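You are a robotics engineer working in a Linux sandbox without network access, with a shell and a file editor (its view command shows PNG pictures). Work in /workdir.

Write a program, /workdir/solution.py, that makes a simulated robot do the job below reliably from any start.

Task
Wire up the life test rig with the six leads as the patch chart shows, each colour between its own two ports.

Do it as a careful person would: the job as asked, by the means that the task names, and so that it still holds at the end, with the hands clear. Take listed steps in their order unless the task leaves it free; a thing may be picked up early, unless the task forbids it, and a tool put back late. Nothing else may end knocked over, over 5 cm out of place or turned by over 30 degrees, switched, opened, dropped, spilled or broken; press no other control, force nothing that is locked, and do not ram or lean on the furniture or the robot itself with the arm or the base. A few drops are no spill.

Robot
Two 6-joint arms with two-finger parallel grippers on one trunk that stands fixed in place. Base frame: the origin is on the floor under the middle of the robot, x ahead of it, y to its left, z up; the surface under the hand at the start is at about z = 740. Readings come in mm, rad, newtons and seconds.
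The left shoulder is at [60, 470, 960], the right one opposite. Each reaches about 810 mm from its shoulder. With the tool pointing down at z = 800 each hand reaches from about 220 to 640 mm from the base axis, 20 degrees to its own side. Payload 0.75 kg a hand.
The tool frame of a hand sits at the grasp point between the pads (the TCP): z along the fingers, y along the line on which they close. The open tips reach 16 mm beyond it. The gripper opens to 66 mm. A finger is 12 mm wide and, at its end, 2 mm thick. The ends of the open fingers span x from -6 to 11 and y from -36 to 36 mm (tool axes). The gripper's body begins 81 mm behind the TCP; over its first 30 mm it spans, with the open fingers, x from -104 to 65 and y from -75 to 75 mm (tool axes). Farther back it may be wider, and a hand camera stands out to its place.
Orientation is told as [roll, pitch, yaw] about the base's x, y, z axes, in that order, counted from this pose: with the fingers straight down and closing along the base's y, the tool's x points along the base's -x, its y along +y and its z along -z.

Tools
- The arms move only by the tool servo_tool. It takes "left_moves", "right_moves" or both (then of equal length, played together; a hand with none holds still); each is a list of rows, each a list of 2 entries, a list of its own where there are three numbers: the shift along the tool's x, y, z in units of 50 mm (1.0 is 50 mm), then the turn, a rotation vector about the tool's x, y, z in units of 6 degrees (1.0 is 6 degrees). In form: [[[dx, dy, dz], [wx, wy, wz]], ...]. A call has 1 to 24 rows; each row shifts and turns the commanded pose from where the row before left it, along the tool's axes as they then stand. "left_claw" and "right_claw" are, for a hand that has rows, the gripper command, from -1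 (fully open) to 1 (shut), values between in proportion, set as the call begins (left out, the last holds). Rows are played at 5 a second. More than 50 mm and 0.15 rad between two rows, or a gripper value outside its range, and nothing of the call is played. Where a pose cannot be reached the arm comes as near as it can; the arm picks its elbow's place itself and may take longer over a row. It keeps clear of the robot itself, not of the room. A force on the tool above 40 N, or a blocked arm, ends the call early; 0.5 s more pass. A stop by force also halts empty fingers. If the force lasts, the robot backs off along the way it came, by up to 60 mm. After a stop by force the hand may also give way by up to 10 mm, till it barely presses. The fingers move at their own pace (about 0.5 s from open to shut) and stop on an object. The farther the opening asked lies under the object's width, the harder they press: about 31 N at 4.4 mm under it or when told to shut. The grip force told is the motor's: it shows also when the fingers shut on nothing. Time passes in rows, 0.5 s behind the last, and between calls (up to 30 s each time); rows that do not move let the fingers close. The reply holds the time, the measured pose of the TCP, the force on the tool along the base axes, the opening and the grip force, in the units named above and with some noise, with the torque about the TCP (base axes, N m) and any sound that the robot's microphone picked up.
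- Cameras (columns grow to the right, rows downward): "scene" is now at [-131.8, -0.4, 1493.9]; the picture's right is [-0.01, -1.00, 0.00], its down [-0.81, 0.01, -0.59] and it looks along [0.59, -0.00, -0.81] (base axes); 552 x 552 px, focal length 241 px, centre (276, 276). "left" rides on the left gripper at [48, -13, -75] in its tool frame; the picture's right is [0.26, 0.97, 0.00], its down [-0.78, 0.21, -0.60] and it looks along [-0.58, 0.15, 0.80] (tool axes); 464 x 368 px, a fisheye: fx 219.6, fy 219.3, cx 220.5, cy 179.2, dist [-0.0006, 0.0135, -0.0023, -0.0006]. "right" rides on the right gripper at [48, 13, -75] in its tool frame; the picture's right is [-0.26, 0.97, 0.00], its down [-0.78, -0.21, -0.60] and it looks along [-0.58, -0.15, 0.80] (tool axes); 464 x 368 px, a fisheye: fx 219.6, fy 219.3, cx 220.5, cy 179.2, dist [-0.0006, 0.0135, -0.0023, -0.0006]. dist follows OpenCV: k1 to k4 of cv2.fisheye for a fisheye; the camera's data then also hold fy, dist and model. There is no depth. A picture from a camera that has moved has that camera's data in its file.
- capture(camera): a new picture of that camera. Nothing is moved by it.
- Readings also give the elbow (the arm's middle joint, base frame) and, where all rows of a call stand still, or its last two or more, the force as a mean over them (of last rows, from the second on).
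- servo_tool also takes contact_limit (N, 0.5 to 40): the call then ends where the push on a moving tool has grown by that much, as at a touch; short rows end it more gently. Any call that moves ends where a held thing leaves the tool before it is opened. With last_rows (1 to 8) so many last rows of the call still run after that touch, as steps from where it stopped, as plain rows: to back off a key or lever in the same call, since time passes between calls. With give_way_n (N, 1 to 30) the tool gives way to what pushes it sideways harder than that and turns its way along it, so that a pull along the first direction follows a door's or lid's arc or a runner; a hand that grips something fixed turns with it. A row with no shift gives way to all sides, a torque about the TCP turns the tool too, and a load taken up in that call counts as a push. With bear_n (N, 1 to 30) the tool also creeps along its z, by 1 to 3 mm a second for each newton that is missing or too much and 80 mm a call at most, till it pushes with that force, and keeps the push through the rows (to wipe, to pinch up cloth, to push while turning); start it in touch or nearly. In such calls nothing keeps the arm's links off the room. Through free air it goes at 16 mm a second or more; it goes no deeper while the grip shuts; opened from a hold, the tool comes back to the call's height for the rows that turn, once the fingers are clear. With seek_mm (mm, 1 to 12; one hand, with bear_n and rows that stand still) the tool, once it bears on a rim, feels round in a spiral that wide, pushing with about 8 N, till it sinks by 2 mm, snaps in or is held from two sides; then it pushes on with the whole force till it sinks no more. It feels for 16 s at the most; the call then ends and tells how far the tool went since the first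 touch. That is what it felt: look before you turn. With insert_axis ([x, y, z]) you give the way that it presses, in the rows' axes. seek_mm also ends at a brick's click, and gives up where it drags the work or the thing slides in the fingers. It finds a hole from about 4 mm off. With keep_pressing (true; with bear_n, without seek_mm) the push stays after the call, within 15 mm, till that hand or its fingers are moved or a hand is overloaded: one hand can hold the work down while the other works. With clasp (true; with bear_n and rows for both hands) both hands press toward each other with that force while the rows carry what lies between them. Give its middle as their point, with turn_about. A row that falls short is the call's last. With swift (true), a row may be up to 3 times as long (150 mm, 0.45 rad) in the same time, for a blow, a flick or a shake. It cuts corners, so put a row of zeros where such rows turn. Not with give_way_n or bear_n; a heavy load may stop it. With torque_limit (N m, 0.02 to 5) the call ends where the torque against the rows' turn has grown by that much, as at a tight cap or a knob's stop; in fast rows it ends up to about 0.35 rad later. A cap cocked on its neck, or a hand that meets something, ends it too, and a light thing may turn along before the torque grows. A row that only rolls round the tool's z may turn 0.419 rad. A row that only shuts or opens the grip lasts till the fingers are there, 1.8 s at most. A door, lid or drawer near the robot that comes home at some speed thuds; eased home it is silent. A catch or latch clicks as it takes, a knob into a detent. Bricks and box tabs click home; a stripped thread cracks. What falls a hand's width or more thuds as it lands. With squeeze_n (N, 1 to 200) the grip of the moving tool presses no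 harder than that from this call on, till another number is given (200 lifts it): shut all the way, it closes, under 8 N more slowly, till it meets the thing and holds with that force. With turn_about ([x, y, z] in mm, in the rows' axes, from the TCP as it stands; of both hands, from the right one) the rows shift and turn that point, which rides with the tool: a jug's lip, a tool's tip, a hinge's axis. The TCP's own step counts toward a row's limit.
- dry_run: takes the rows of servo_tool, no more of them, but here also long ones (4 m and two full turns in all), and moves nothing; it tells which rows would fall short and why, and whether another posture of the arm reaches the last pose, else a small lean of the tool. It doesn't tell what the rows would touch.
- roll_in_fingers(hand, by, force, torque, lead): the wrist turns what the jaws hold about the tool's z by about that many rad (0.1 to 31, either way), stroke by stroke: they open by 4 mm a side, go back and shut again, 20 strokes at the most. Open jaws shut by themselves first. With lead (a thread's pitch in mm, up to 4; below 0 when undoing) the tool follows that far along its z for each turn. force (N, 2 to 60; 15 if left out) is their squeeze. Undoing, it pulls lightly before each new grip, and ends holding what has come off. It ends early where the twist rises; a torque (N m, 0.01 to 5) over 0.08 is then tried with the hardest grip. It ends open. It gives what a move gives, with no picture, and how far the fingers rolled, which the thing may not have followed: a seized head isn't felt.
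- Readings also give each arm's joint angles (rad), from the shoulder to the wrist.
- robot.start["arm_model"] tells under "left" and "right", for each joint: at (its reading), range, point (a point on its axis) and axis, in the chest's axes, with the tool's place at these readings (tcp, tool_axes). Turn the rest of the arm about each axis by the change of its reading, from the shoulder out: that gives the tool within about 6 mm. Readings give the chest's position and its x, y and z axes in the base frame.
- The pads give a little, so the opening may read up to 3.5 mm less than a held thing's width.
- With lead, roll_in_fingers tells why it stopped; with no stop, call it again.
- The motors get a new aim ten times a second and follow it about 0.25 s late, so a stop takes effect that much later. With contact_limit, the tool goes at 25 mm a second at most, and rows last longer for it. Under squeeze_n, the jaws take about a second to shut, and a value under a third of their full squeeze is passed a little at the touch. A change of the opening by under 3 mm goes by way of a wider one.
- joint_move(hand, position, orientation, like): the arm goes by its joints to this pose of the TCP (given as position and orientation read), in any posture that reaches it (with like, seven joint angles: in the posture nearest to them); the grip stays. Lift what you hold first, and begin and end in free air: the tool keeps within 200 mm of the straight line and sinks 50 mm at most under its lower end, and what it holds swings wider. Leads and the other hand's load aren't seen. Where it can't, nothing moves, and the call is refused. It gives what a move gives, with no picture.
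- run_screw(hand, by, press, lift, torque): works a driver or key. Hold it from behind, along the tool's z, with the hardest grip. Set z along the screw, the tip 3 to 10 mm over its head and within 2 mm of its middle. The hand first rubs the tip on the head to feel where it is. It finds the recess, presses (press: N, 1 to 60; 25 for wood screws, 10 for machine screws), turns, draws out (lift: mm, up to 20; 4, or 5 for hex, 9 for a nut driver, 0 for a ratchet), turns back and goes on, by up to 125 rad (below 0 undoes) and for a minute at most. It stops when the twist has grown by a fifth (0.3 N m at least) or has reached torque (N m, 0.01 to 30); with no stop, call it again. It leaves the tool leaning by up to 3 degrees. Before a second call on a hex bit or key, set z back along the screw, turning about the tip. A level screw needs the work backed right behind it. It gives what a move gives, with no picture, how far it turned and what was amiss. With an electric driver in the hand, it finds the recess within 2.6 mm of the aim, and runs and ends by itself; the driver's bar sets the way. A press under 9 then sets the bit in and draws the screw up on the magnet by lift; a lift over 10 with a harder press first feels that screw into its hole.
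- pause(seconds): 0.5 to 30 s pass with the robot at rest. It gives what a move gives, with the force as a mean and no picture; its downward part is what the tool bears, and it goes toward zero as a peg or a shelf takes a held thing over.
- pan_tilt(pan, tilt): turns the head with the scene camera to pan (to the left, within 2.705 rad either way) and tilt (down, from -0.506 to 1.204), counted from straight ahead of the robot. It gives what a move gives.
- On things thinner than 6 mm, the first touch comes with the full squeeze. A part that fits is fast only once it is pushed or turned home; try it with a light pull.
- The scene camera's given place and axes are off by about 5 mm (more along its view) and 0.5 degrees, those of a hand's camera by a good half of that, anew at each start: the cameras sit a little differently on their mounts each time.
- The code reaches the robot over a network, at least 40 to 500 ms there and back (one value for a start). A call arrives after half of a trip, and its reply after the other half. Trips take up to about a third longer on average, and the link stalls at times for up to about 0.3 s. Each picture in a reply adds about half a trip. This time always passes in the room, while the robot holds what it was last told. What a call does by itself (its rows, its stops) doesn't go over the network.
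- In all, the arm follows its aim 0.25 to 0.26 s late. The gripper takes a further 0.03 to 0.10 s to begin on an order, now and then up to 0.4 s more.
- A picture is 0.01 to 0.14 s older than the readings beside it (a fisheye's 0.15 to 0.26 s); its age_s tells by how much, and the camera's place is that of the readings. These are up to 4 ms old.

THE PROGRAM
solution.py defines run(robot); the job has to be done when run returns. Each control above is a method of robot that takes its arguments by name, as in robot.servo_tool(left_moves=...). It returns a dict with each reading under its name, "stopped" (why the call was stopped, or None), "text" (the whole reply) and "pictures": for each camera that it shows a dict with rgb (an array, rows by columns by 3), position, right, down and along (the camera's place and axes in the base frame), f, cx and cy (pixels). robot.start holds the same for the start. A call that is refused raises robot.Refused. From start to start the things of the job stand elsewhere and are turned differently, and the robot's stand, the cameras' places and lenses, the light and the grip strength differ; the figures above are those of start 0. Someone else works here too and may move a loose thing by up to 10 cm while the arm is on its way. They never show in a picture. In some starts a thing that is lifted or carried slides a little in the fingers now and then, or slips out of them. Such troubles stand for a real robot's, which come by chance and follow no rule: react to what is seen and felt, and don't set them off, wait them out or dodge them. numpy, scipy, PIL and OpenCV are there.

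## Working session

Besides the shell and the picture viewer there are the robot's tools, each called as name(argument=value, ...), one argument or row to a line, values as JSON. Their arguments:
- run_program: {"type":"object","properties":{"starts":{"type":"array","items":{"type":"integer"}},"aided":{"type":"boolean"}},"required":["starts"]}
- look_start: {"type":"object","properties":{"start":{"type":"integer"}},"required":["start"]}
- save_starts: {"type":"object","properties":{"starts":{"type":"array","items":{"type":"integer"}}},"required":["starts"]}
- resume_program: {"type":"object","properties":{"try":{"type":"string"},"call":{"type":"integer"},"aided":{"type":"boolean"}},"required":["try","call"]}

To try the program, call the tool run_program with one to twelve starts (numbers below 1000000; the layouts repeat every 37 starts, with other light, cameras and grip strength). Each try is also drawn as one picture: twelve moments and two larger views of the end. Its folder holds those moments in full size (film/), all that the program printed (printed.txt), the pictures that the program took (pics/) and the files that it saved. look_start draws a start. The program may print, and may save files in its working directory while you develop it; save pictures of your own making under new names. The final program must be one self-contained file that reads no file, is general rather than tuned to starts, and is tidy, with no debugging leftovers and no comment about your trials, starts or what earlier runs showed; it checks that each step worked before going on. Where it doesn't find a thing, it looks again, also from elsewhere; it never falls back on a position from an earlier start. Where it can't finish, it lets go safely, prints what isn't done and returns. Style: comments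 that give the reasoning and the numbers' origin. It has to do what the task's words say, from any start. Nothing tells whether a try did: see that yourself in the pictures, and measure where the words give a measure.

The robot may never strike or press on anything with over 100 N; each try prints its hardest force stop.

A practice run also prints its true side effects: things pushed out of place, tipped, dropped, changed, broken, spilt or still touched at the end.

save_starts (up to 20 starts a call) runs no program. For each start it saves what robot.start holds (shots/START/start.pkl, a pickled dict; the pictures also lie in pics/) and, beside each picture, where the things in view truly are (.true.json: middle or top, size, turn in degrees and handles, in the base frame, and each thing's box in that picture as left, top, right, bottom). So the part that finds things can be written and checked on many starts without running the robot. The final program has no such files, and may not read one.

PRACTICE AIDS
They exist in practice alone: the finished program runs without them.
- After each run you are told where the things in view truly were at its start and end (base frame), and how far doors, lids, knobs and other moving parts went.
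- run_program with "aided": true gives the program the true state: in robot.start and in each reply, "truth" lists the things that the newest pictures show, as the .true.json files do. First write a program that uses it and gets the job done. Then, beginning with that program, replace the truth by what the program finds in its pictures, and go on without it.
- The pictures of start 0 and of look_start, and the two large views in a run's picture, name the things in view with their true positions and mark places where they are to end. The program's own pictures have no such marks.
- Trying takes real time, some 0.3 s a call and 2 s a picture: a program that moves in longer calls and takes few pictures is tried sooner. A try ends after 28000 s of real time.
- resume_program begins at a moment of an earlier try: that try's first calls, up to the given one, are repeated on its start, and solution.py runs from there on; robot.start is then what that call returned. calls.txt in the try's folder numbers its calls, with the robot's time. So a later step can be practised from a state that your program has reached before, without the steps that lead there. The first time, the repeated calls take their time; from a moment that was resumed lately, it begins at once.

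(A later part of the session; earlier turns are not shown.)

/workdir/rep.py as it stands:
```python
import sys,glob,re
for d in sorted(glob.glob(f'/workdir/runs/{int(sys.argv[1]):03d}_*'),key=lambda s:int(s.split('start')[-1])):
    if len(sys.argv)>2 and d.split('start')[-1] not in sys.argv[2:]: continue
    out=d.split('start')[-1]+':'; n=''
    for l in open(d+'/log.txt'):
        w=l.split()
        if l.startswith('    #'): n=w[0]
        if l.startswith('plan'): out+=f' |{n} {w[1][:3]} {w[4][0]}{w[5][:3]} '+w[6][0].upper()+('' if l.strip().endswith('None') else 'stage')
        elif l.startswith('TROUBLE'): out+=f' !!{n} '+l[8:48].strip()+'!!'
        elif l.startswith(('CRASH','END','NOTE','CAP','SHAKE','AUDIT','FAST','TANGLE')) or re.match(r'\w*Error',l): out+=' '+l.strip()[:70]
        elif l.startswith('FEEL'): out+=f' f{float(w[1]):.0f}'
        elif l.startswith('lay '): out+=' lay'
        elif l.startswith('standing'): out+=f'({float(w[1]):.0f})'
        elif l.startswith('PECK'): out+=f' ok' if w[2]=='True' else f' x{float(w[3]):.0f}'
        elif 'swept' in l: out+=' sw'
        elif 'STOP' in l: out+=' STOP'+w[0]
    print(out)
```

```bash
cd /workdir; python rep.py 32
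```

```text
49: |#39 bla bNEG Rstage |#66 bla bNEG Lstage |#89 bla bNEG L f1 ok(0) |#129 bla cCOM Lstage |#148 bla cCOM L f0 ok(0) |#183 whi c1 R f-1 ok(-0) |#221 whi sC Rstage |#240 whi sC R f-0 ok(0) |#277 yel c2 Lstage |#307 yel c2 R f-1 ok(-0) |#343 yel sA Rstage |#362 yel sA R f-2 ok(-0) |#399 blu c3 Lstage |#438 blu c3 Lstage !!#441 the plug is gone!! |#447 blu c3 Lstage |#476 blu c3 R f-1 ok(1) |#512 blu sB R f-4 ok(-0) |#563 red bPOS L f2 ok(0) |#606 red sFEE Lstage |#625 red sFEE L f0 ok(-0) |#662 gre bEAR Rstage |#692 gre bEAR L f1 ok(-0) |#730 gre sEAR Lstage |#749 gre sEAR L f-0 ok(-1) END 12 t 1243.30 cpu 119.29
50: |#42 bla bNEG Rstage |#70 bla bNEG L f-0 ok(-1) !!#138 no plug to be had!! !!#146 no plug to be had!! !!#154 no plug to be had!! !!#162 no plug to be had!! !!#173 no plug to be had!! |#178 whi c1 R f-2 ok(-1) |#215 whi sC Rstage |#234 whi sC R f-1 x0 ok(-0) |#275 yel c2 Lstage |#302 yel c2 R f-1 ok(-2) |#345 yel sA Rstage |#364 yel sA R f-2 ok(-1) |#404 blu c3 Lstage |#432 blu c3 Rstage |#455 blu c3 R f-2 x1 x2 x1 f-2 x10 sw sw sw f1 ok(-1) |#583 blu sB Rstage |#608 blu sB R f-1 ok(-0) |#645 red bPOS L f1 ok(-0) |#683 red sFEE Lstage |#702 red sFEE L f0 x1 ok(-0) |#746 gre bEAR Rstage |#773 gre bEAR Lstage |#799 gre bEAR L f2 ok(-0) |#835 gre sEAR L f3 ok !!#865 the panel is not where it was!! !!#903 no plug to be had!! !!#911 no plug to be had!! !!#919 no plug to be had!! !!#927 no plug to be had!! !!#935 no plug to be had!! !!#944 no plug to be had!! !!#949 no plug to be had!! !!#957 no plug to be had!! !!#965 no plug to be had!! !!#973 no plug to be had!! END 11 t 1533.40 cpu 169.48
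51: |#43 bla bNEG Rstage |#69 bla bNEG L f-3 ok(0) |#111 bla cCOM L f-7 x10 STOP#156 sw sw sw f-2 ok(0) |#195 whi c1 R f-0 ok(-0) |#233 whi sC Rstage |#252 whi sC R f-1 ok(0) |#288 yel c2 Lstage |#314 yel c2 Rstage |#340 yel c2 R f0 ok(0) |#378 yel sA R f-0 ok(0) |#417 blu c3 Lstage |#443 blu c3 Rstage |#469 blu c3 R f-1 ok(0) |#507 blu sB R f-1 ok(0) |#542 red bPOS L f1 ok(1) |#583 red sFEE Lstage |#602 red sFEE L !!#605 the plug is gone!! |#610 red sFEE L f-1 ok(1) |#650 gre bEAR Rstage |#674 gre bEAR Lstage |#700 gre bEAR L f-2 x1 ok(-1) |#743 gre sEAR Lstage |#762 gre sEAR L f-0 ok(0) END 12 t 1190.90 cpu 123.93
52: |#43 bla bNEG Rstage |#70 bla bNEG Lstage |#94 bla bNEG L f0 ok(0) |#130 bla cCOM Lstage |#150 bla cCOM Lstage |#169 bla cCOM Lstage |#188 bla cCOM Lstage |#207 bla cCOM Lstage |#226 bla cCOM Lstage STOP#234 |#245 bla cCOM Lstage |#264 bla cCOM Lstage |#283 bla cCOM Lstage |#304 whi c1 R f-1 ok(-0) |#347 whi sC R f-0 ok(-0) |#383 yel c2 Lstage |#408 yel c2 Rstage |#434 yel c2 R f1 ok(1) |#475 yel sA R f-1 ok(0) |#511 blu c3 Lstage |#536 blu c3 Rstage |#560 blu c3 R f0 ok(1) |#598 blu sB R f-2 ok(-0) |#634 red bPOS L f-1 ok(-0) |#677 red sFEE L f0 ok(1) |#717 gre bEAR Rstage |#742 gre bEAR Lstage |#767 gre bEAR L f1 ok(1) |#810 gre sEAR L f-0 ok(-0) |#853 bla cCOM Lstage |#871 bla cCOM Lstage |#889 bla cCOM Lstage |#908 bla cCOM Lstage |#926 bla cCOM Lstage |#945 bla cCOM Lstage |#964 bla cCOM Lstage |#984 bla cCOM Lstage |#1004 bla cCOM L f1 ok(1) END 12 t 1796.40 cpu 151.95
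53: |#42 bla bNEG Rstage |#68 bla bNEG Lstage |#92 bla bNEG L f-1 ok(-0) |#129 bla cCOM L !!#133 the plug lies otherwise than it seemed!! |#139 bla cCOM Lstage |#158 bla cCOM L f3 ok(0) |#199 whi c1 R f-1 ok(-0) |#236 whi sC Rstage |#255 whi sC R f1 ok(-0) |#292 yel c2 Lstage |#317 yel c2 Rstage |#343 yel c2 R f0 ok(0) |#381 yel sA Rstage !!#384 the plug lies otherwise than it seemed!! |#389 yel sA Rstage |#408 yel sA R f1 ok(-0) |#446 blu c3 Lstage |#471 blu c3 Rstage |#497 blu c3 R f0 ok(1) |#540 blu sB Rstage |#559 blu sB R f-0 ok(0) |#594 red bPOS L f-1 ok(0) |#631 red sFEE Lstage |#651 red sFEE L f-0 ok(0) |#688 gre bEAR Rstage |#715 gre bEAR Lstage |#738 gre bEAR L f-3 ok(-1) |#782 gre sEAR L f0 ok(-0) END 12 t 1199.90 cpu 128.35
54: |#43 bla bNEG Rstage |#68 bla bNEG Lstage |#93 bla bNEG L f2 ok(0) |#132 bla cCOM Lstage |#151 bla cCOM L f3 ok(0) |#185 whi c1 R f-2 ok(1) |#227 whi sC Rstage |#246 whi sC R f-1 ok(1) |#280 yel c2 Lstage |#307 yel c2 Rstage |#332 yel c2 R f0 ok(0) |#370 yel sA Rstage |#389 yel sA R f-2 ok(-0) |#425 blu c3 Lstage |#452 blu c3 Rstage |#477 blu c3 R f0 ok(2)(2) |#535 blu sB Rstage |#554 blu sB R f0 ok(0) |#594 red bPOS L f1 ok(-0) |#634 red sFEE Lstage |#653 red sFEE L f0 ok(-0) |#687 gre bEAR Rstage |#711 gre bEAR Lstage |#735 gre bEAR L f1 ok(-0) |#778 gre sEAR L f-1 ok(-0) END 12 t 1282.10 cpu 131.21
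55: |#43 bla bNEG Rstage |#69 bla bNEG L f-1 ok(0) |#110 bla cCOM Lstage |#130 bla cCOM Lstage |#149 bla cCOM Lstage |#168 bla cCOM Lstage |#187 bla cCOM Lstage |#206 bla cCOM Lstage |#225 bla cCOM L f-1 x1 x1 ok(-0) |#277 whi c1 R f-2 ok(-1) |#314 whi sC R f-2 ok(-0) |#350 yel c2 Lstage |#374 yel c2 Rstage |#399 yel c2 R f-0 ok(-0) |#437 yel sA Rstage |#456 yel sA R f-2 ok(0) |#492 blu c3 Lstage |#517 blu c3 Rstage |#542 blu c3 R f-0 ok(0) |#579 blu sB Rstage |#598 blu sB R f-2 ok(0) |#636 red bPOS L f1 ok(0) |#673 red sFEE L f-2 ok(1) |#711 gre bEAR Rstage |#736 gre bEAR Lstage |#760 gre bEAR L f0 x-0 ok(1) |#805 gre sEAR Lstage |#824 gre sEAR L f-0 ok(-0) END 12 t 1360.80 cpu 129.49
56: |#43 bla bNEG Rstage |#67 bla bNEG Lstage |#92 bla bNEG L f2 ok(0) |#130 bla cCOM Lstage |#149 bla cCOM L f2 ok(0) |#183 whi c1 R f-2 ok(-0) |#226 whi sC Rstage |#245 whi sC R f-2 ok(-1) |#284 yel c2 Lstage |#309 yel c2 Rstage |#334 yel c2 R f-1 ok(-0) |#374 yel sA Rstage |#393 yel sA R f-1 ok(0) |#430 blu c3 Lstage |#455 blu c3 Rstage |#482 blu c3 R f-0 ok(0) |#519 blu sB R f-1 ok(0) |#554 red bPOS L f1 ok(0) |#590 red sFEE L f-0 ok(-0) |#630 gre bEAR Rstage |#655 gre bEAR Lstage |#679 gre bEAR L f3 ok(-0) |#718 gre sEAR Lstage !!#721 the plug lies otherwise than it seemed!! |#726 gre sEAR L f2 ok(-1) END 12 t 1259.60 cpu 129.20
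57: |#43 bla bNEG Rstage |#70 bla bNEG Lstage |#93 bla bNEG L f-4 ok(-1) |#136 bla cCOM L f-5 ok(-4) |#182 whi c1 R f-1 x14 f1 ok(1) |#259 whi sC R f-2 ok(0) |#298 yel c2 Lstage |#325 yel c2 Rstage |#348 yel c2 R f-3 ok(0) |#386 yel sA Rstage !!#400 the fingers closed to 3.8 mm, not on a p!! |#406 yel sA R !!#417 the plug sits askew in the fingers!! lay |#428 yel sA R f1 ok(-0) |#463 blu c3 Lstage |#490 blu c3 Rstage |#513 blu c3 R !!#524 the plug sits askew in the fingers!! lay |#540 blu c3 R f-1 ok(-0) |#580 blu sB R f-1 ok(-0) |#616 red bPOS L f-2 x0 ok(-0) |#659 red sFEE Lstage |#678 red sFEE L f-0 ok(-0) |#715 gre bEAR Rstage |#742 gre bEAR Lstage |#765 gre bEAR L f-1 ok(-0) |#807 gre sEAR Lstage |#826 gre sEAR L f-0 ok(-0) END 12 t 1611.60 cpu 134.12
77: |#48 bla bNEG Rstage |#74 bla bNEG Lstage |#99 bla bNEG L f1 ok(-0) |#145 bla cCOM Lstage |#168 bla cCOM Lstage |#187 bla cCOM Lstage |#206 bla cCOM L f0 ok(0) |#241 whi c1 Rstage |#275 whi c1 Rstage |#300 whi c1 R f-1 x0 ok(-0) |#343 whi sC Rstage |#362 whi sC R f-1 ok(0) |#399 yel c2 Lstage |#426 yel c2 Rstage |#450 yel c2 R f-0 ok(0) !!#496 no plug to be had!! !!#504 no plug to be had!! !!#512 no plug to be had!! !!#520 no plug to be had!! !!#528 no plug to be had!! |#533 blu c3 Lstage |#560 blu c3 Rstage |#584 blu c3 R f-0 ok(0) |#624 blu sB R f-0 ok(-0) |#664 red bPOS Rstage |#689 red bPOS Lstage |#713 red bPOS L f2 ok(-0) !!#759 no plug to be had!! !!#767 no plug to be had!! !!#775 no plug to be had!! !!#783 no plug to be had!! !!#791 no plug to be had!! |#796 gre bEAR Rstage |#822 gre bEAR Lstage |#845 gre bEAR L f-0 ok(-0) |#883 gre sEAR L f1 ok(-1) !!#930 no plug to be had!! !!#935 no plug to be had!! !!#940 no plug to be had!! !!#945 no plug to be had!! !!#950 no plug to be had!! !!#955 no plug to be had!!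 !!#960 no plug to be had!! !!#965 no plug to be had!! !!#970 no plug to be had!! !!#975 no plug to be had!! !!#981 no plug to be had!! !!#986 no plug to be had!! !!#991 no plug to be had!! !!#996 no plug to be had!! !!#1001 no plug to be had!! !!#1006 no plug to be had!! !!#1011 no plug to be had!! !!#1016 no plug to be had!! !!#1021 no plug to be had!! !!#1026 no plug to be had!! END 10 t 1907.30 cpu 204.79
81: |#43 bla bNEG Rstage |#68 bla bNEG Lstage |#94 bla bNEG L !!#105 the plug sits askew in the fingers!! lay |#121 bla bNEG L f-1 ok(-0) |#161 bla cCOM Lstage |#180 bla cCOM L f1 ok(-0) |#217 whi c1 R f-0 ok(0) |#254 whi sC Rstage |#273 whi sC R f1 ok(-0) |#311 yel c2 Lstage |#337 yel c2 Lstage |#362 yel c2 Rstage |#389 yel c2 R f1 ok(0) |#433 yel sA Rstage |#452 yel sA R f0 ok(0) |#488 blu c3 Lstage |#513 blu c3 Lstage |#537 blu c3 Rstage |#564 blu c3 R f1 ok(2)(3) |#614 blu sB Rstage |#633 blu sB R f1 ok(-0) |#670 red bPOS L f1 x0 ok(0) |#716 red sFEE Lstage |#735 red sFEE L f-0 ok(-1) |#773 gre bEAR Rstage |#798 gre bEAR Lstage |#823 gre bEAR L f3 x-0 x-0 x0 f0 !!#868 the plug sits askew in the fingers!! lay |#883 gre bEAR L f1 ok(-0) !!#957 no arm reaches the port!! !!#962 no arm reaches the port!! !!#967 no arm reaches the port!! !!#972 no arm reaches the port!! !!#978 no arm reaches the port!! !!#983 no arm reaches the port!! !!#988 no arm reaches the port!! !!#993 no arm reaches the port!! !!#998 no arm reaches the port!! !!#1004 no arm reaches the port!! !!#1009 no arm reaches the port!! !!#1014 no arm reaches the port!! !!#1019 no arm reaches the port!! !!#1024 no arm reaches the port!! END 11 t 1624.70 cpu 202.73
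85: |#45 bla bNEG Rstage |#70 bla bNEG Lstage |#95 bla bNEG L f-0 ok(0) |#137 bla cCOM Lstage |#156 bla cCOM L f1 ok(-0) |#195 whi c1 R f-1 ok(0) |#234 whi sC Rstage |#253 whi sC Rstage |#272 whi sC Rstage |#291 whi sC Rstage !!#324 no plug to be had!! !!#338 no plug to be had!! !!#352 no plug to be had!! !!#366 no plug to be had!! !!#380 no plug to be had!! |#385 yel c2 Lstage |#412 yel c2 Rstage |#437 yel c2 R f1 ok(0) |#478 yel sA Rstage |#497 yel sA R f-0 x0 ok(0) |#537 blu c3 Lstage |#564 blu c3 Rstage |#588 blu c3 R f1 ok(0) |#627 blu sB Rstage |#646 blu sB R f-0 ok(-0) |#687 red bPOS Lstage STOP#693 STOP#701 STOP#716 !!#718 the fingers do not get down beside the p!! |#729 red bPOS L STOP#735 STOP#743 f0 ok(1) |#783 red sFEE Lstage |#802 red sFEE L f-1 ok(-0) |#840 gre bEAR Rstage |#866 gre bEAR Lstage |#892 gre bEAR L f1 ok(3)(3) STOP#945 |#955 gre sEAR Lstage |#973 gre sEAR L f-1 ok(0) |#1013 whi sC R f1 ok(-0) END 12 t 1730.40 cpu 161.82
```

```bash
cd /workdir && wc -l src/*.py && cat src/a_geom.py src/b_arm.py
```

```text
   148 src/a_geom.py
   220 src/b_arm.py
   184 src/c_box.py
    40 src/d_survey.py
   127 src/e_plug.py
    97 src/f_chart.py
   145 src/g_hand.py
    68 src/h_held.py
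   194 src/i_cell.py
   325 src/j_insert.py
   462 src/k_job.py
  2010 total
import base64
import contextlib
import functools
import itertools

import cv2
import numpy as np
from scipy import ndimage
from scipy.optimize import least_squares, linear_sum_assignment, minimize
from scipy.spatial import ConvexHull
from scipy.spatial.transform import Rotation

# ---------------------------------------------------------------------------
# Geometry. Lengths are in mm and angles in rad, in the base frame.
# ---------------------------------------------------------------------------
rad = np.radians
norm = np.linalg.norm
UP = np.array([0.0, 0.0, 1.0])
TABLE = 740.0  # height of the bench top


def rot_x(a):
    return np.array([[1, 0, 0], [0, np.cos(a), -np.sin(a)], [0, np.sin(a), np.cos(a)]])


def rot_y(a):
    return np.array([[np.cos(a), 0, np.sin(a)], [0, 1, 0], [-np.sin(a), 0, np.cos(a)]])


def rot_z(a):
    return np.array([[np.cos(a), -np.sin(a), 0], [np.sin(a), np.cos(a), 0], [0, 0, 1]])


def rot_of(vector):
    return cv2.Rodrigues(np.array(vector, float))[0]


def vector_of(rotation):
    return Rotation.from_matrix(rotation).as_rotvec()


def wrap(a):
    return (a + np.pi) % (2 * np.pi) - np.pi


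def unit(v):
    return v / (norm(v, axis=-1, keepdims=True) + 1e-12)


def heading(a):
    return np.stack([np.cos(a), np.sin(a), np.zeros_like(a, float)], -1)


def bearing(v):
    return np.arctan2(v[..., 1], v[..., 0])


def tool_axes(yaw, pitch=0.0, roll=0.0):
    """The tool's axes, as columns, for an orientation as the robot tells it."""
    return rot_z(yaw) @ rot_y(pitch) @ rot_x(roll) @ np.diag([-1.0, 1.0, -1.0])


class View:
    """A picture with its lens, seen from a pose (axes: right, down, along)."""

    def __init__(self, picture, position=None, axes=None):
        self.picture = picture
        self.rgb = picture["rgb"]
        if position is None:
            position = picture["position"]
            u, _, vt = np.linalg.svd(np.array([picture[k] for k in ("right", "down", "along")]).T)
            axes = u @ vt
        self.position, self.axes = np.array(position, float), axes
        self.focal = np.array([picture["f"], picture.get("fy", picture["f"])])
        self.centre = np.array([picture["cx"], picture["cy"]])
        self.dist = picture["dist"] if picture.get("model") == "fisheye" else None

    def moved(self, change):
        """The same picture from a pose shifted by change[:3] and turned by change[3:]."""
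        return View(self.picture, self.position + change[:3], rot_of(change[3:]) @ self.axes)

    def stretch(self, angle):
        a, k = angle * angle, self.dist
        return 1 + a * (k[0] + a * (k[1] + a * (k[2] + a * k[3])))

    def pixels(self, points):
        v = (np.asarray(points, float) - self.position) @ self.axes
        if self.dist is None:
            return self.centre + self.focal * v[..., :2] / np.maximum(v[..., 2:], 1e-3)
        r = np.hypot(v[..., :1], v[..., 1:2]) + 1e-9
        angle = np.minimum(np.arctan2(r, v[..., 2:]), 1.7)
        return self.centre + self.focal * v[..., :2] * (angle * self.stretch(angle) / r)

    def rays(self, pixels):
        p = (np.asarray(pixels, float) - self.centre) / self.focal
        if self.dist is None:
            return unit(np.concatenate([p, np.ones_like(p[..., :1])], -1)) @ self.axes.T
        r = np.hypot(p[..., :1], p[..., 1:]) + 1e-9
        angle = r
        for _ in range(4):
            angle = r / self.stretch(angle)
        return np.concatenate([p * np.sin(angle) / r, np.cos(angle)], -1) @ self.axes.T

    def on_level(self, pixels, z):
        """Where the pixels' rays meet the level plane at height z."""
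        d = self.rays(pixels)
        return self.position + d * (z - self.position[2]) / np.minimum(d[..., 2:], -1e-3)

    def shows(self, pixels, margin=0):
        """Which pixels lie in the picture; a fisheye's image circle ends 1.1 rad off its axis."""
        size = np.array(self.rgb.shape[1::-1])
        ok = np.all((pixels >= margin) & (pixels <= size - 1 - margin), -1)
        if self.dist is not None:
            ok &= norm(pixels - self.centre, axis=-1) < 1.1 * self.focal[0] - margin
        return ok

    def sample(self, image, points):
        """Values of an image at a two-dimensional array of points in space."""
        uv = self.pixels(points).astype(np.float32)
        return cv2.remap(image, uv, None, cv2.INTER_LINEAR, borderMode=cv2.BORDER_REPLICATE)

    def grey(self):
        return self.rgb.astype(np.float32).mean(2)


class Solid:
    """A convex thing, given by its corners."""

    def __init__(self, corners):
        self.planes = np.unique(ConvexHull(corners).equations.round(6), axis=0)

    def heights(self, points):
        return np.asarray(points) @ self.planes[:, :3].T + self.planes[:, 3]

    def gap(self, points):
        """How far points lie outside, at least."""
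        return functools.reduce(np.maximum, (points @ plane[:3] + plane[3] for plane in self.planes))

    def hides(self, eye, points, margin=0.0):
        start, end = self.heights(eye) - margin, self.heights(points) - margin
        crossing = start / np.where(np.abs(start - end) < 1e-9, 1e-9, start - end)
        enters = np.where(start > 0, np.where(end > 0, 2, crossing), 0).max(-1)
        leaves = np.where((start <= 0) & (end > 0), crossing, 1).min(-1)
        return enters < leaves


def corners(xs, ys, zs):
    return np.array(list(itertools.product(xs, ys, zs)), float)
# ---------------------------------------------------------------------------
# The arms: turn, shoulder, elbow, then a roll-pitch-roll wrist. Link lengths
# and ranges are those of robot.start["arm_model"].
# ---------------------------------------------------------------------------
UPPER_ARM, FOREARM, HAND = 305.9, 300.0, 199.7
CRANK = np.arctan2(60, 300)  # the elbow sits 60 mm off the upper arm's line
# The elbow is straight at 0.2 rad; near there its friction reads as a force that stops the arm.
LOWEST = np.array([-3.0, -1.75, 0.55, -2.9, 0.27, -3.02])
HIGHEST = np.array([3.0, 1.17, 3.05, 2.9, 2.16, 3.02])
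# What a plan keeps clear of those limits, so that a closer look may still shift a pose by 15 mm.
SPARE = np.array([0.1, 0.06, 0.18, 0.1, 0.07, 0.12])
# How far a joint's aim runs ahead of it when it turns backward and forward (friction and sag).
LEAD = np.array([[-3, -45, -10, -6, -6, -6], [3, -3, 2, 6, 6, 6]]) / 1000
STIFFNESS = np.array([130, 190, 400, 100, 130, 50.0])  # N m per rad, from how far pushed joints give
# Spread of what the readings get wrong: six joint zeros, the shoulder's place, and the camera's
# place and turn on its mount.
ARM_SPREAD = np.r_[0.01, 0.02, 0.03, 0.08, 0.05, 0.05, [3.0] * 3, [3.0] * 3, [0.007] * 3]


def chain(q):
    """The TCP (from the shoulder), the tool's axes, and each joint's place and axis."""
    turn = rot_z(q[0])
    elbow = turn @ rot_y(q[1] + CRANK)[:, 2] * UPPER_ARM
    fore = turn @ rot_y(q[1] + q[2])
    wrist = elbow + fore[:, 2] * FOREARM
    rolled = fore @ rot_z(q[3])
    axes = rolled @ rot_y(q[4]) @ rot_z(q[5])
    places = np.array([np.zeros(3), np.zeros(3), elbow, wrist, wrist, wrist])
    spins = np.array([UP, turn[:, 1], turn[:, 1], fore[:, 2], rolled[:, 1], axes[:, 2]])
    return wrist + axes[:, 2] * HAND, axes, places, spins


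def posture(tcp, axes):
    """Joint angles for one or many tool poses (from the shoulder), wrist bent forward; NaN if out of reach."""
    wrist = tcp - axes[..., 2] * HAND
    r = norm(wrist, axis=-1)
    r = np.where((r > 60) & (r < UPPER_ARM + FOREARM - 1), r, np.nan)
    lift = np.arccos((UPPER_ARM ** 2 + r * r - FOREARM ** 2) / (2 * UPPER_ARM * r))
    bend = np.arccos((r * r - UPPER_ARM ** 2 - FOREARM ** 2) / (2 * UPPER_ARM * FOREARM))
    turn, shoulder, elbow = bearing(wrist), np.arccos(wrist[..., 2] / r) - lift - CRANK, bend + CRANK
    pitch = (shoulder + elbow)[..., None]
    side, fore = heading(turn + np.pi / 2), np.sin(pitch) * heading(turn) + np.cos(pitch) * UP
    m = np.stack([np.cross(side, fore), side, fore], -2) @ axes
    return np.stack([turn, shoulder, elbow, bearing(m[..., 2]), np.arccos(np.clip(m[..., 2, 2], -1, 1)),
                     np.arctan2(m[..., 2, 1], -m[..., 2, 0])], -1)


class Trouble(Exception):
    """A step did not work out; the job goes on from a fresh look."""


class Link:
    """The robot, with its newest readings and a count of the snaps that it has heard."""

    def __init__(self, robot):
        self.robot, self.readings, self.snaps = robot, robot.start, 0

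    def call(self, name, **arguments):
        try:
            reply = getattr(self.robot, name)(**arguments)
        except self.robot.Refused as refusal:
            raise Trouble(f"the robot refused {name}: {refusal}") from None
        if "left_position" in reply:
            self.readings = reply
        self.snaps += any(line.startswith("heard") and "snap" in line for line in reply.get("text", "").splitlines())
        return reply

    def capture(self, camera):
        return self.call("capture", camera=camera)["pictures"][camera]


class Arm:
    """One arm. Joint angles are as read; poses are true ones, corrected by `error`."""

    def __init__(self, link, side):
        self.link, self.side = link, side
        self.sign = 1 if side == "right" else -1
        self.shoulder = np.add(link.readings["chest position"], link.readings["arm_model"][side]["point"][1])
        self.error = np.zeros(len(ARM_SPREAD))
        self.lead = LEAD.copy()
        self.update()
        self.aim = self.q.copy()
        self.adrift = False  # whether the robot's commanded pose may differ from `aim`

    def reading(self, name):
        return self.link.readings[f"{self.side}_{name}"]

    def update(self):
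        """Take the joint angles from the readings, sharpened by the steadier reading of the pose."""
        j = self.reading("joint angles")
        q = np.array([self.sign * j[0], j[1], j[3], self.sign * j[4], j[5], self.sign * j[6]])
        roll, pitch, yaw = self.reading("orientation")
        tcp, axes, places, spins = chain(q)
        jac = np.c_[np.cross(spins, tcp - places), HAND * spins].T
        miss = np.r_[self.reading("position") - self.shoulder - tcp, HAND * vector_of(tool_axes(yaw, pitch, roll) @ axes.T)]
        self.q = q + np.linalg.solve(jac.T @ jac + 50 ** 2 * np.eye(6), jac.T @ miss)

    def pose(self, q=None, error=None):
        error = self.error if error is None else error
        tcp, axes = chain((self.q if q is None else q) + error[:6])[:2]
        return self.shoulder + error[6:9] + tcp, axes

    def point(self, local, q=None):
        tcp, axes = self.pose(q)
        return tcp + np.asarray(local) @ axes.T

    def view(self, picture, q=None, error=None):
        """A picture of this hand's camera, from where the camera truly was."""
        q, error = self.q if q is None else q, self.error if error is None else error
        told, (told_tcp, told_axes), (tcp, axes) = View(picture), chain(q)[:2], self.pose(q, error)
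        mount = (told.position - self.shoulder - told_tcp) @ told_axes + error[9:12]
        return View(picture, tcp + axes @ mount, axes @ rot_of(error[12:]) @ told_axes.T @ told.axes)

    def look(self):
        # A picture can be 0.26 s older than the readings, so the arm must have come to rest.
        self.play([self.aim])
        return self.view(self.link.capture(self.side))

    def joints_for(self, tcp, axes, spare=SPARE):
        """Joint angles for one or many tool poses, and whether the arm reaches them."""
        q = posture(tcp - self.shoulder - self.error[6:9], axes) - self.error[:6]
        return q, np.all((q > LOWEST + spare) & (q < HIGHEST - spare), -1)

    def bring(self, q, local, place, along=None, toward=None, ease=(1, 1, 1, 0, 0, 0)):
        """Change q little, so that a point of the tool gets to a place, and its line `along` points
        `toward`. `ease` tells how freely each joint may take part. Near the stretched wrist, where
        the plugs go in, this stays tame while a full pose would spin the forearm."""
        q, ease = np.array(q, float), np.array(ease, float)
        for _ in range(12):
            tcp, axes, places, spins = chain(q + self.error[:6])
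            point = tcp + axes @ local
            jac, miss = np.cross(spins, point - places).T, place - self.shoulder - self.error[6:9] - point
            if along is not None:
                jac = np.r_[jac, 100 * np.cross(spins, axes @ along).T]
                miss = np.r_[miss, 100 * (toward - axes @ along)]
            jac = jac * ease
            step = ease * np.linalg.solve(jac.T @ jac + 9 * np.eye(6), jac.T @ miss)
            q += step * min(1, 0.3 / (np.abs(step).max() + 1e-9))
            if np.abs(step).max() < 1e-4:
                break
        return q

    def passing(self, q, place):
        """Joint angles like q with the TCP at a place, the wrist straightened as far as that needs; or None."""
        for bend in np.linspace(q[4], 0.4, 5):
            there = self.bring(np.r_[q[:4], bend, q[5]], np.zeros(3), place)
            if np.all((there > LOWEST) & (there < HIGHEST)) and norm(self.pose(there)[0] - place) < 5:
                return there
        return None

    def way(self, start, goal, step=30.0):
        """Joint angles from start to goal: the wrist turns evenly while the TCP goes straight."""
        a, b = self.pose(start)[0], self.pose(goal)[0]
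        count = int(max(norm(b - a) / step, norm(goal - start) / 0.14)) + 1
        while True:
            way = [self.bring(start + (goal - start) * t, np.zeros(3), a + (b - a) * t) for t in np.arange(1, count) / count]
            way = [q if q[2] > LOWEST[2] - 0.1 else start + (goal - start) * (i + 1) / count for i, q in enumerate(way)]
            if self.strain([start] + way + [goal]) < 1:
                return way + [goal]
            count += 1 + count // 5

    @staticmethod
    def rows(way):
        poses = [chain(q)[:2] for q in way]
        return [[list((p1 - p0) @ r0 / 50), list(vector_of(r0.T @ r1) / rad(6))]
                for (p0, r0), (p1, r1) in zip(poses, poses[1:])]

    def strain(self, way):
        """The longest row of a way, as a share of what is safe: 1 unit (50 mm) and 1.43 units (0.15 rad) are allowed."""
        return np.max(norm(self.rows(way), axis=2) / [0.95, 1.35])

    def play(self, way, opening=None, **options):
        """Aim at these joint angles in turn. Gives why the arm was stopped, or None."""
        way = [q for a, b in zip([self.aim, *way], way) for q in np.linspace(a, b, 2 + int(self.strain([a, b]) ** 1.3))[1:]]
        if opening is not None:
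            options[self.side + "_claw"] = 1 - opening / 33
        for first in range(0, len(way), 24):
            part = list(way[first:first + 24])
            reply = self.link.call("servo_tool", **{self.side + "_moves": self.rows([self.aim] + part)}, **options)
            self.update()
            self.aim = np.array(self.q if reply["stopped"] else part[-1])
            self.adrift |= "out of reach" in reply["text"]
            if reply["stopped"]:
                return reply["stopped"]
        return None

    def jump(self, q):
        """Go by the robot's own joint_move. Rows count from the commanded pose, which the robot
        does not tell; after this move it is known."""
        tcp, axes = chain(q)[:2]
        yaw, pitch, roll = Rotation.from_matrix(axes @ tool_axes(0)).as_euler("ZYX")
        stopped = self.link.call("joint_move", hand=self.side, position=list(self.shoulder + tcp), orientation=[roll, pitch, yaw],
                                 like=[self.sign * q[0], q[1], 0.0, q[2], self.sign * q[3], q[4], self.sign * q[5]])["stopped"]
        self.update()
        self.aim, self.adrift = np.array(self.q if stopped else q), False

    def move(self, *goals, step=30.0, **options):
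        """Go through these joint angles; at the last, each joint is aimed beyond its goal by what
        friction holds back. Gives why the arm was stopped, or None."""
        change = goals[-1] - ([self.q] + list(goals))[-2]
        side, joints = (change > 0).astype(int), np.arange(6)
        moving = (np.abs(change) > 0.0006) | (len(goals) > 1)
        aims = [self.aim] + [q + self.lead.mean(0) for q in goals[:-1]] + [np.where(moving, goals[-1] + self.lead[side, joints], self.aim)]
        stopped = self.play([q for a, b in zip(aims, aims[1:]) for q in self.way(a, b, step)], **options)
        if not stopped:
            moving &= np.abs(change) > 0.01 * (len(goals) > 1)
            seen = np.clip(self.aim - self.q, LEAD[side, joints] - 0.015, LEAD[side, joints] + 0.015)
            self.lead[side[moving], joints[moving]] = seen[moving]
        return stopped

    def pushing(self, q, local, force):
        """The aim at which the arm, standing at q, puts this force (N) on a point of the tool."""
        tcp, axes, places, spins = chain(q)
        return q + np.cross(spins, tcp + axes @ local - places) @ force / 1000 / STIFFNESS

    def rest(self):
        """Aim where the arm stands, so that it stops pressing on what it touches."""
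        self.lead = LEAD.copy()
        reach = norm(chain(self.q)[0][:2])
        return self.q + [0, -0.02 * reach / 650, -0.004, 0, 0, 0]
```

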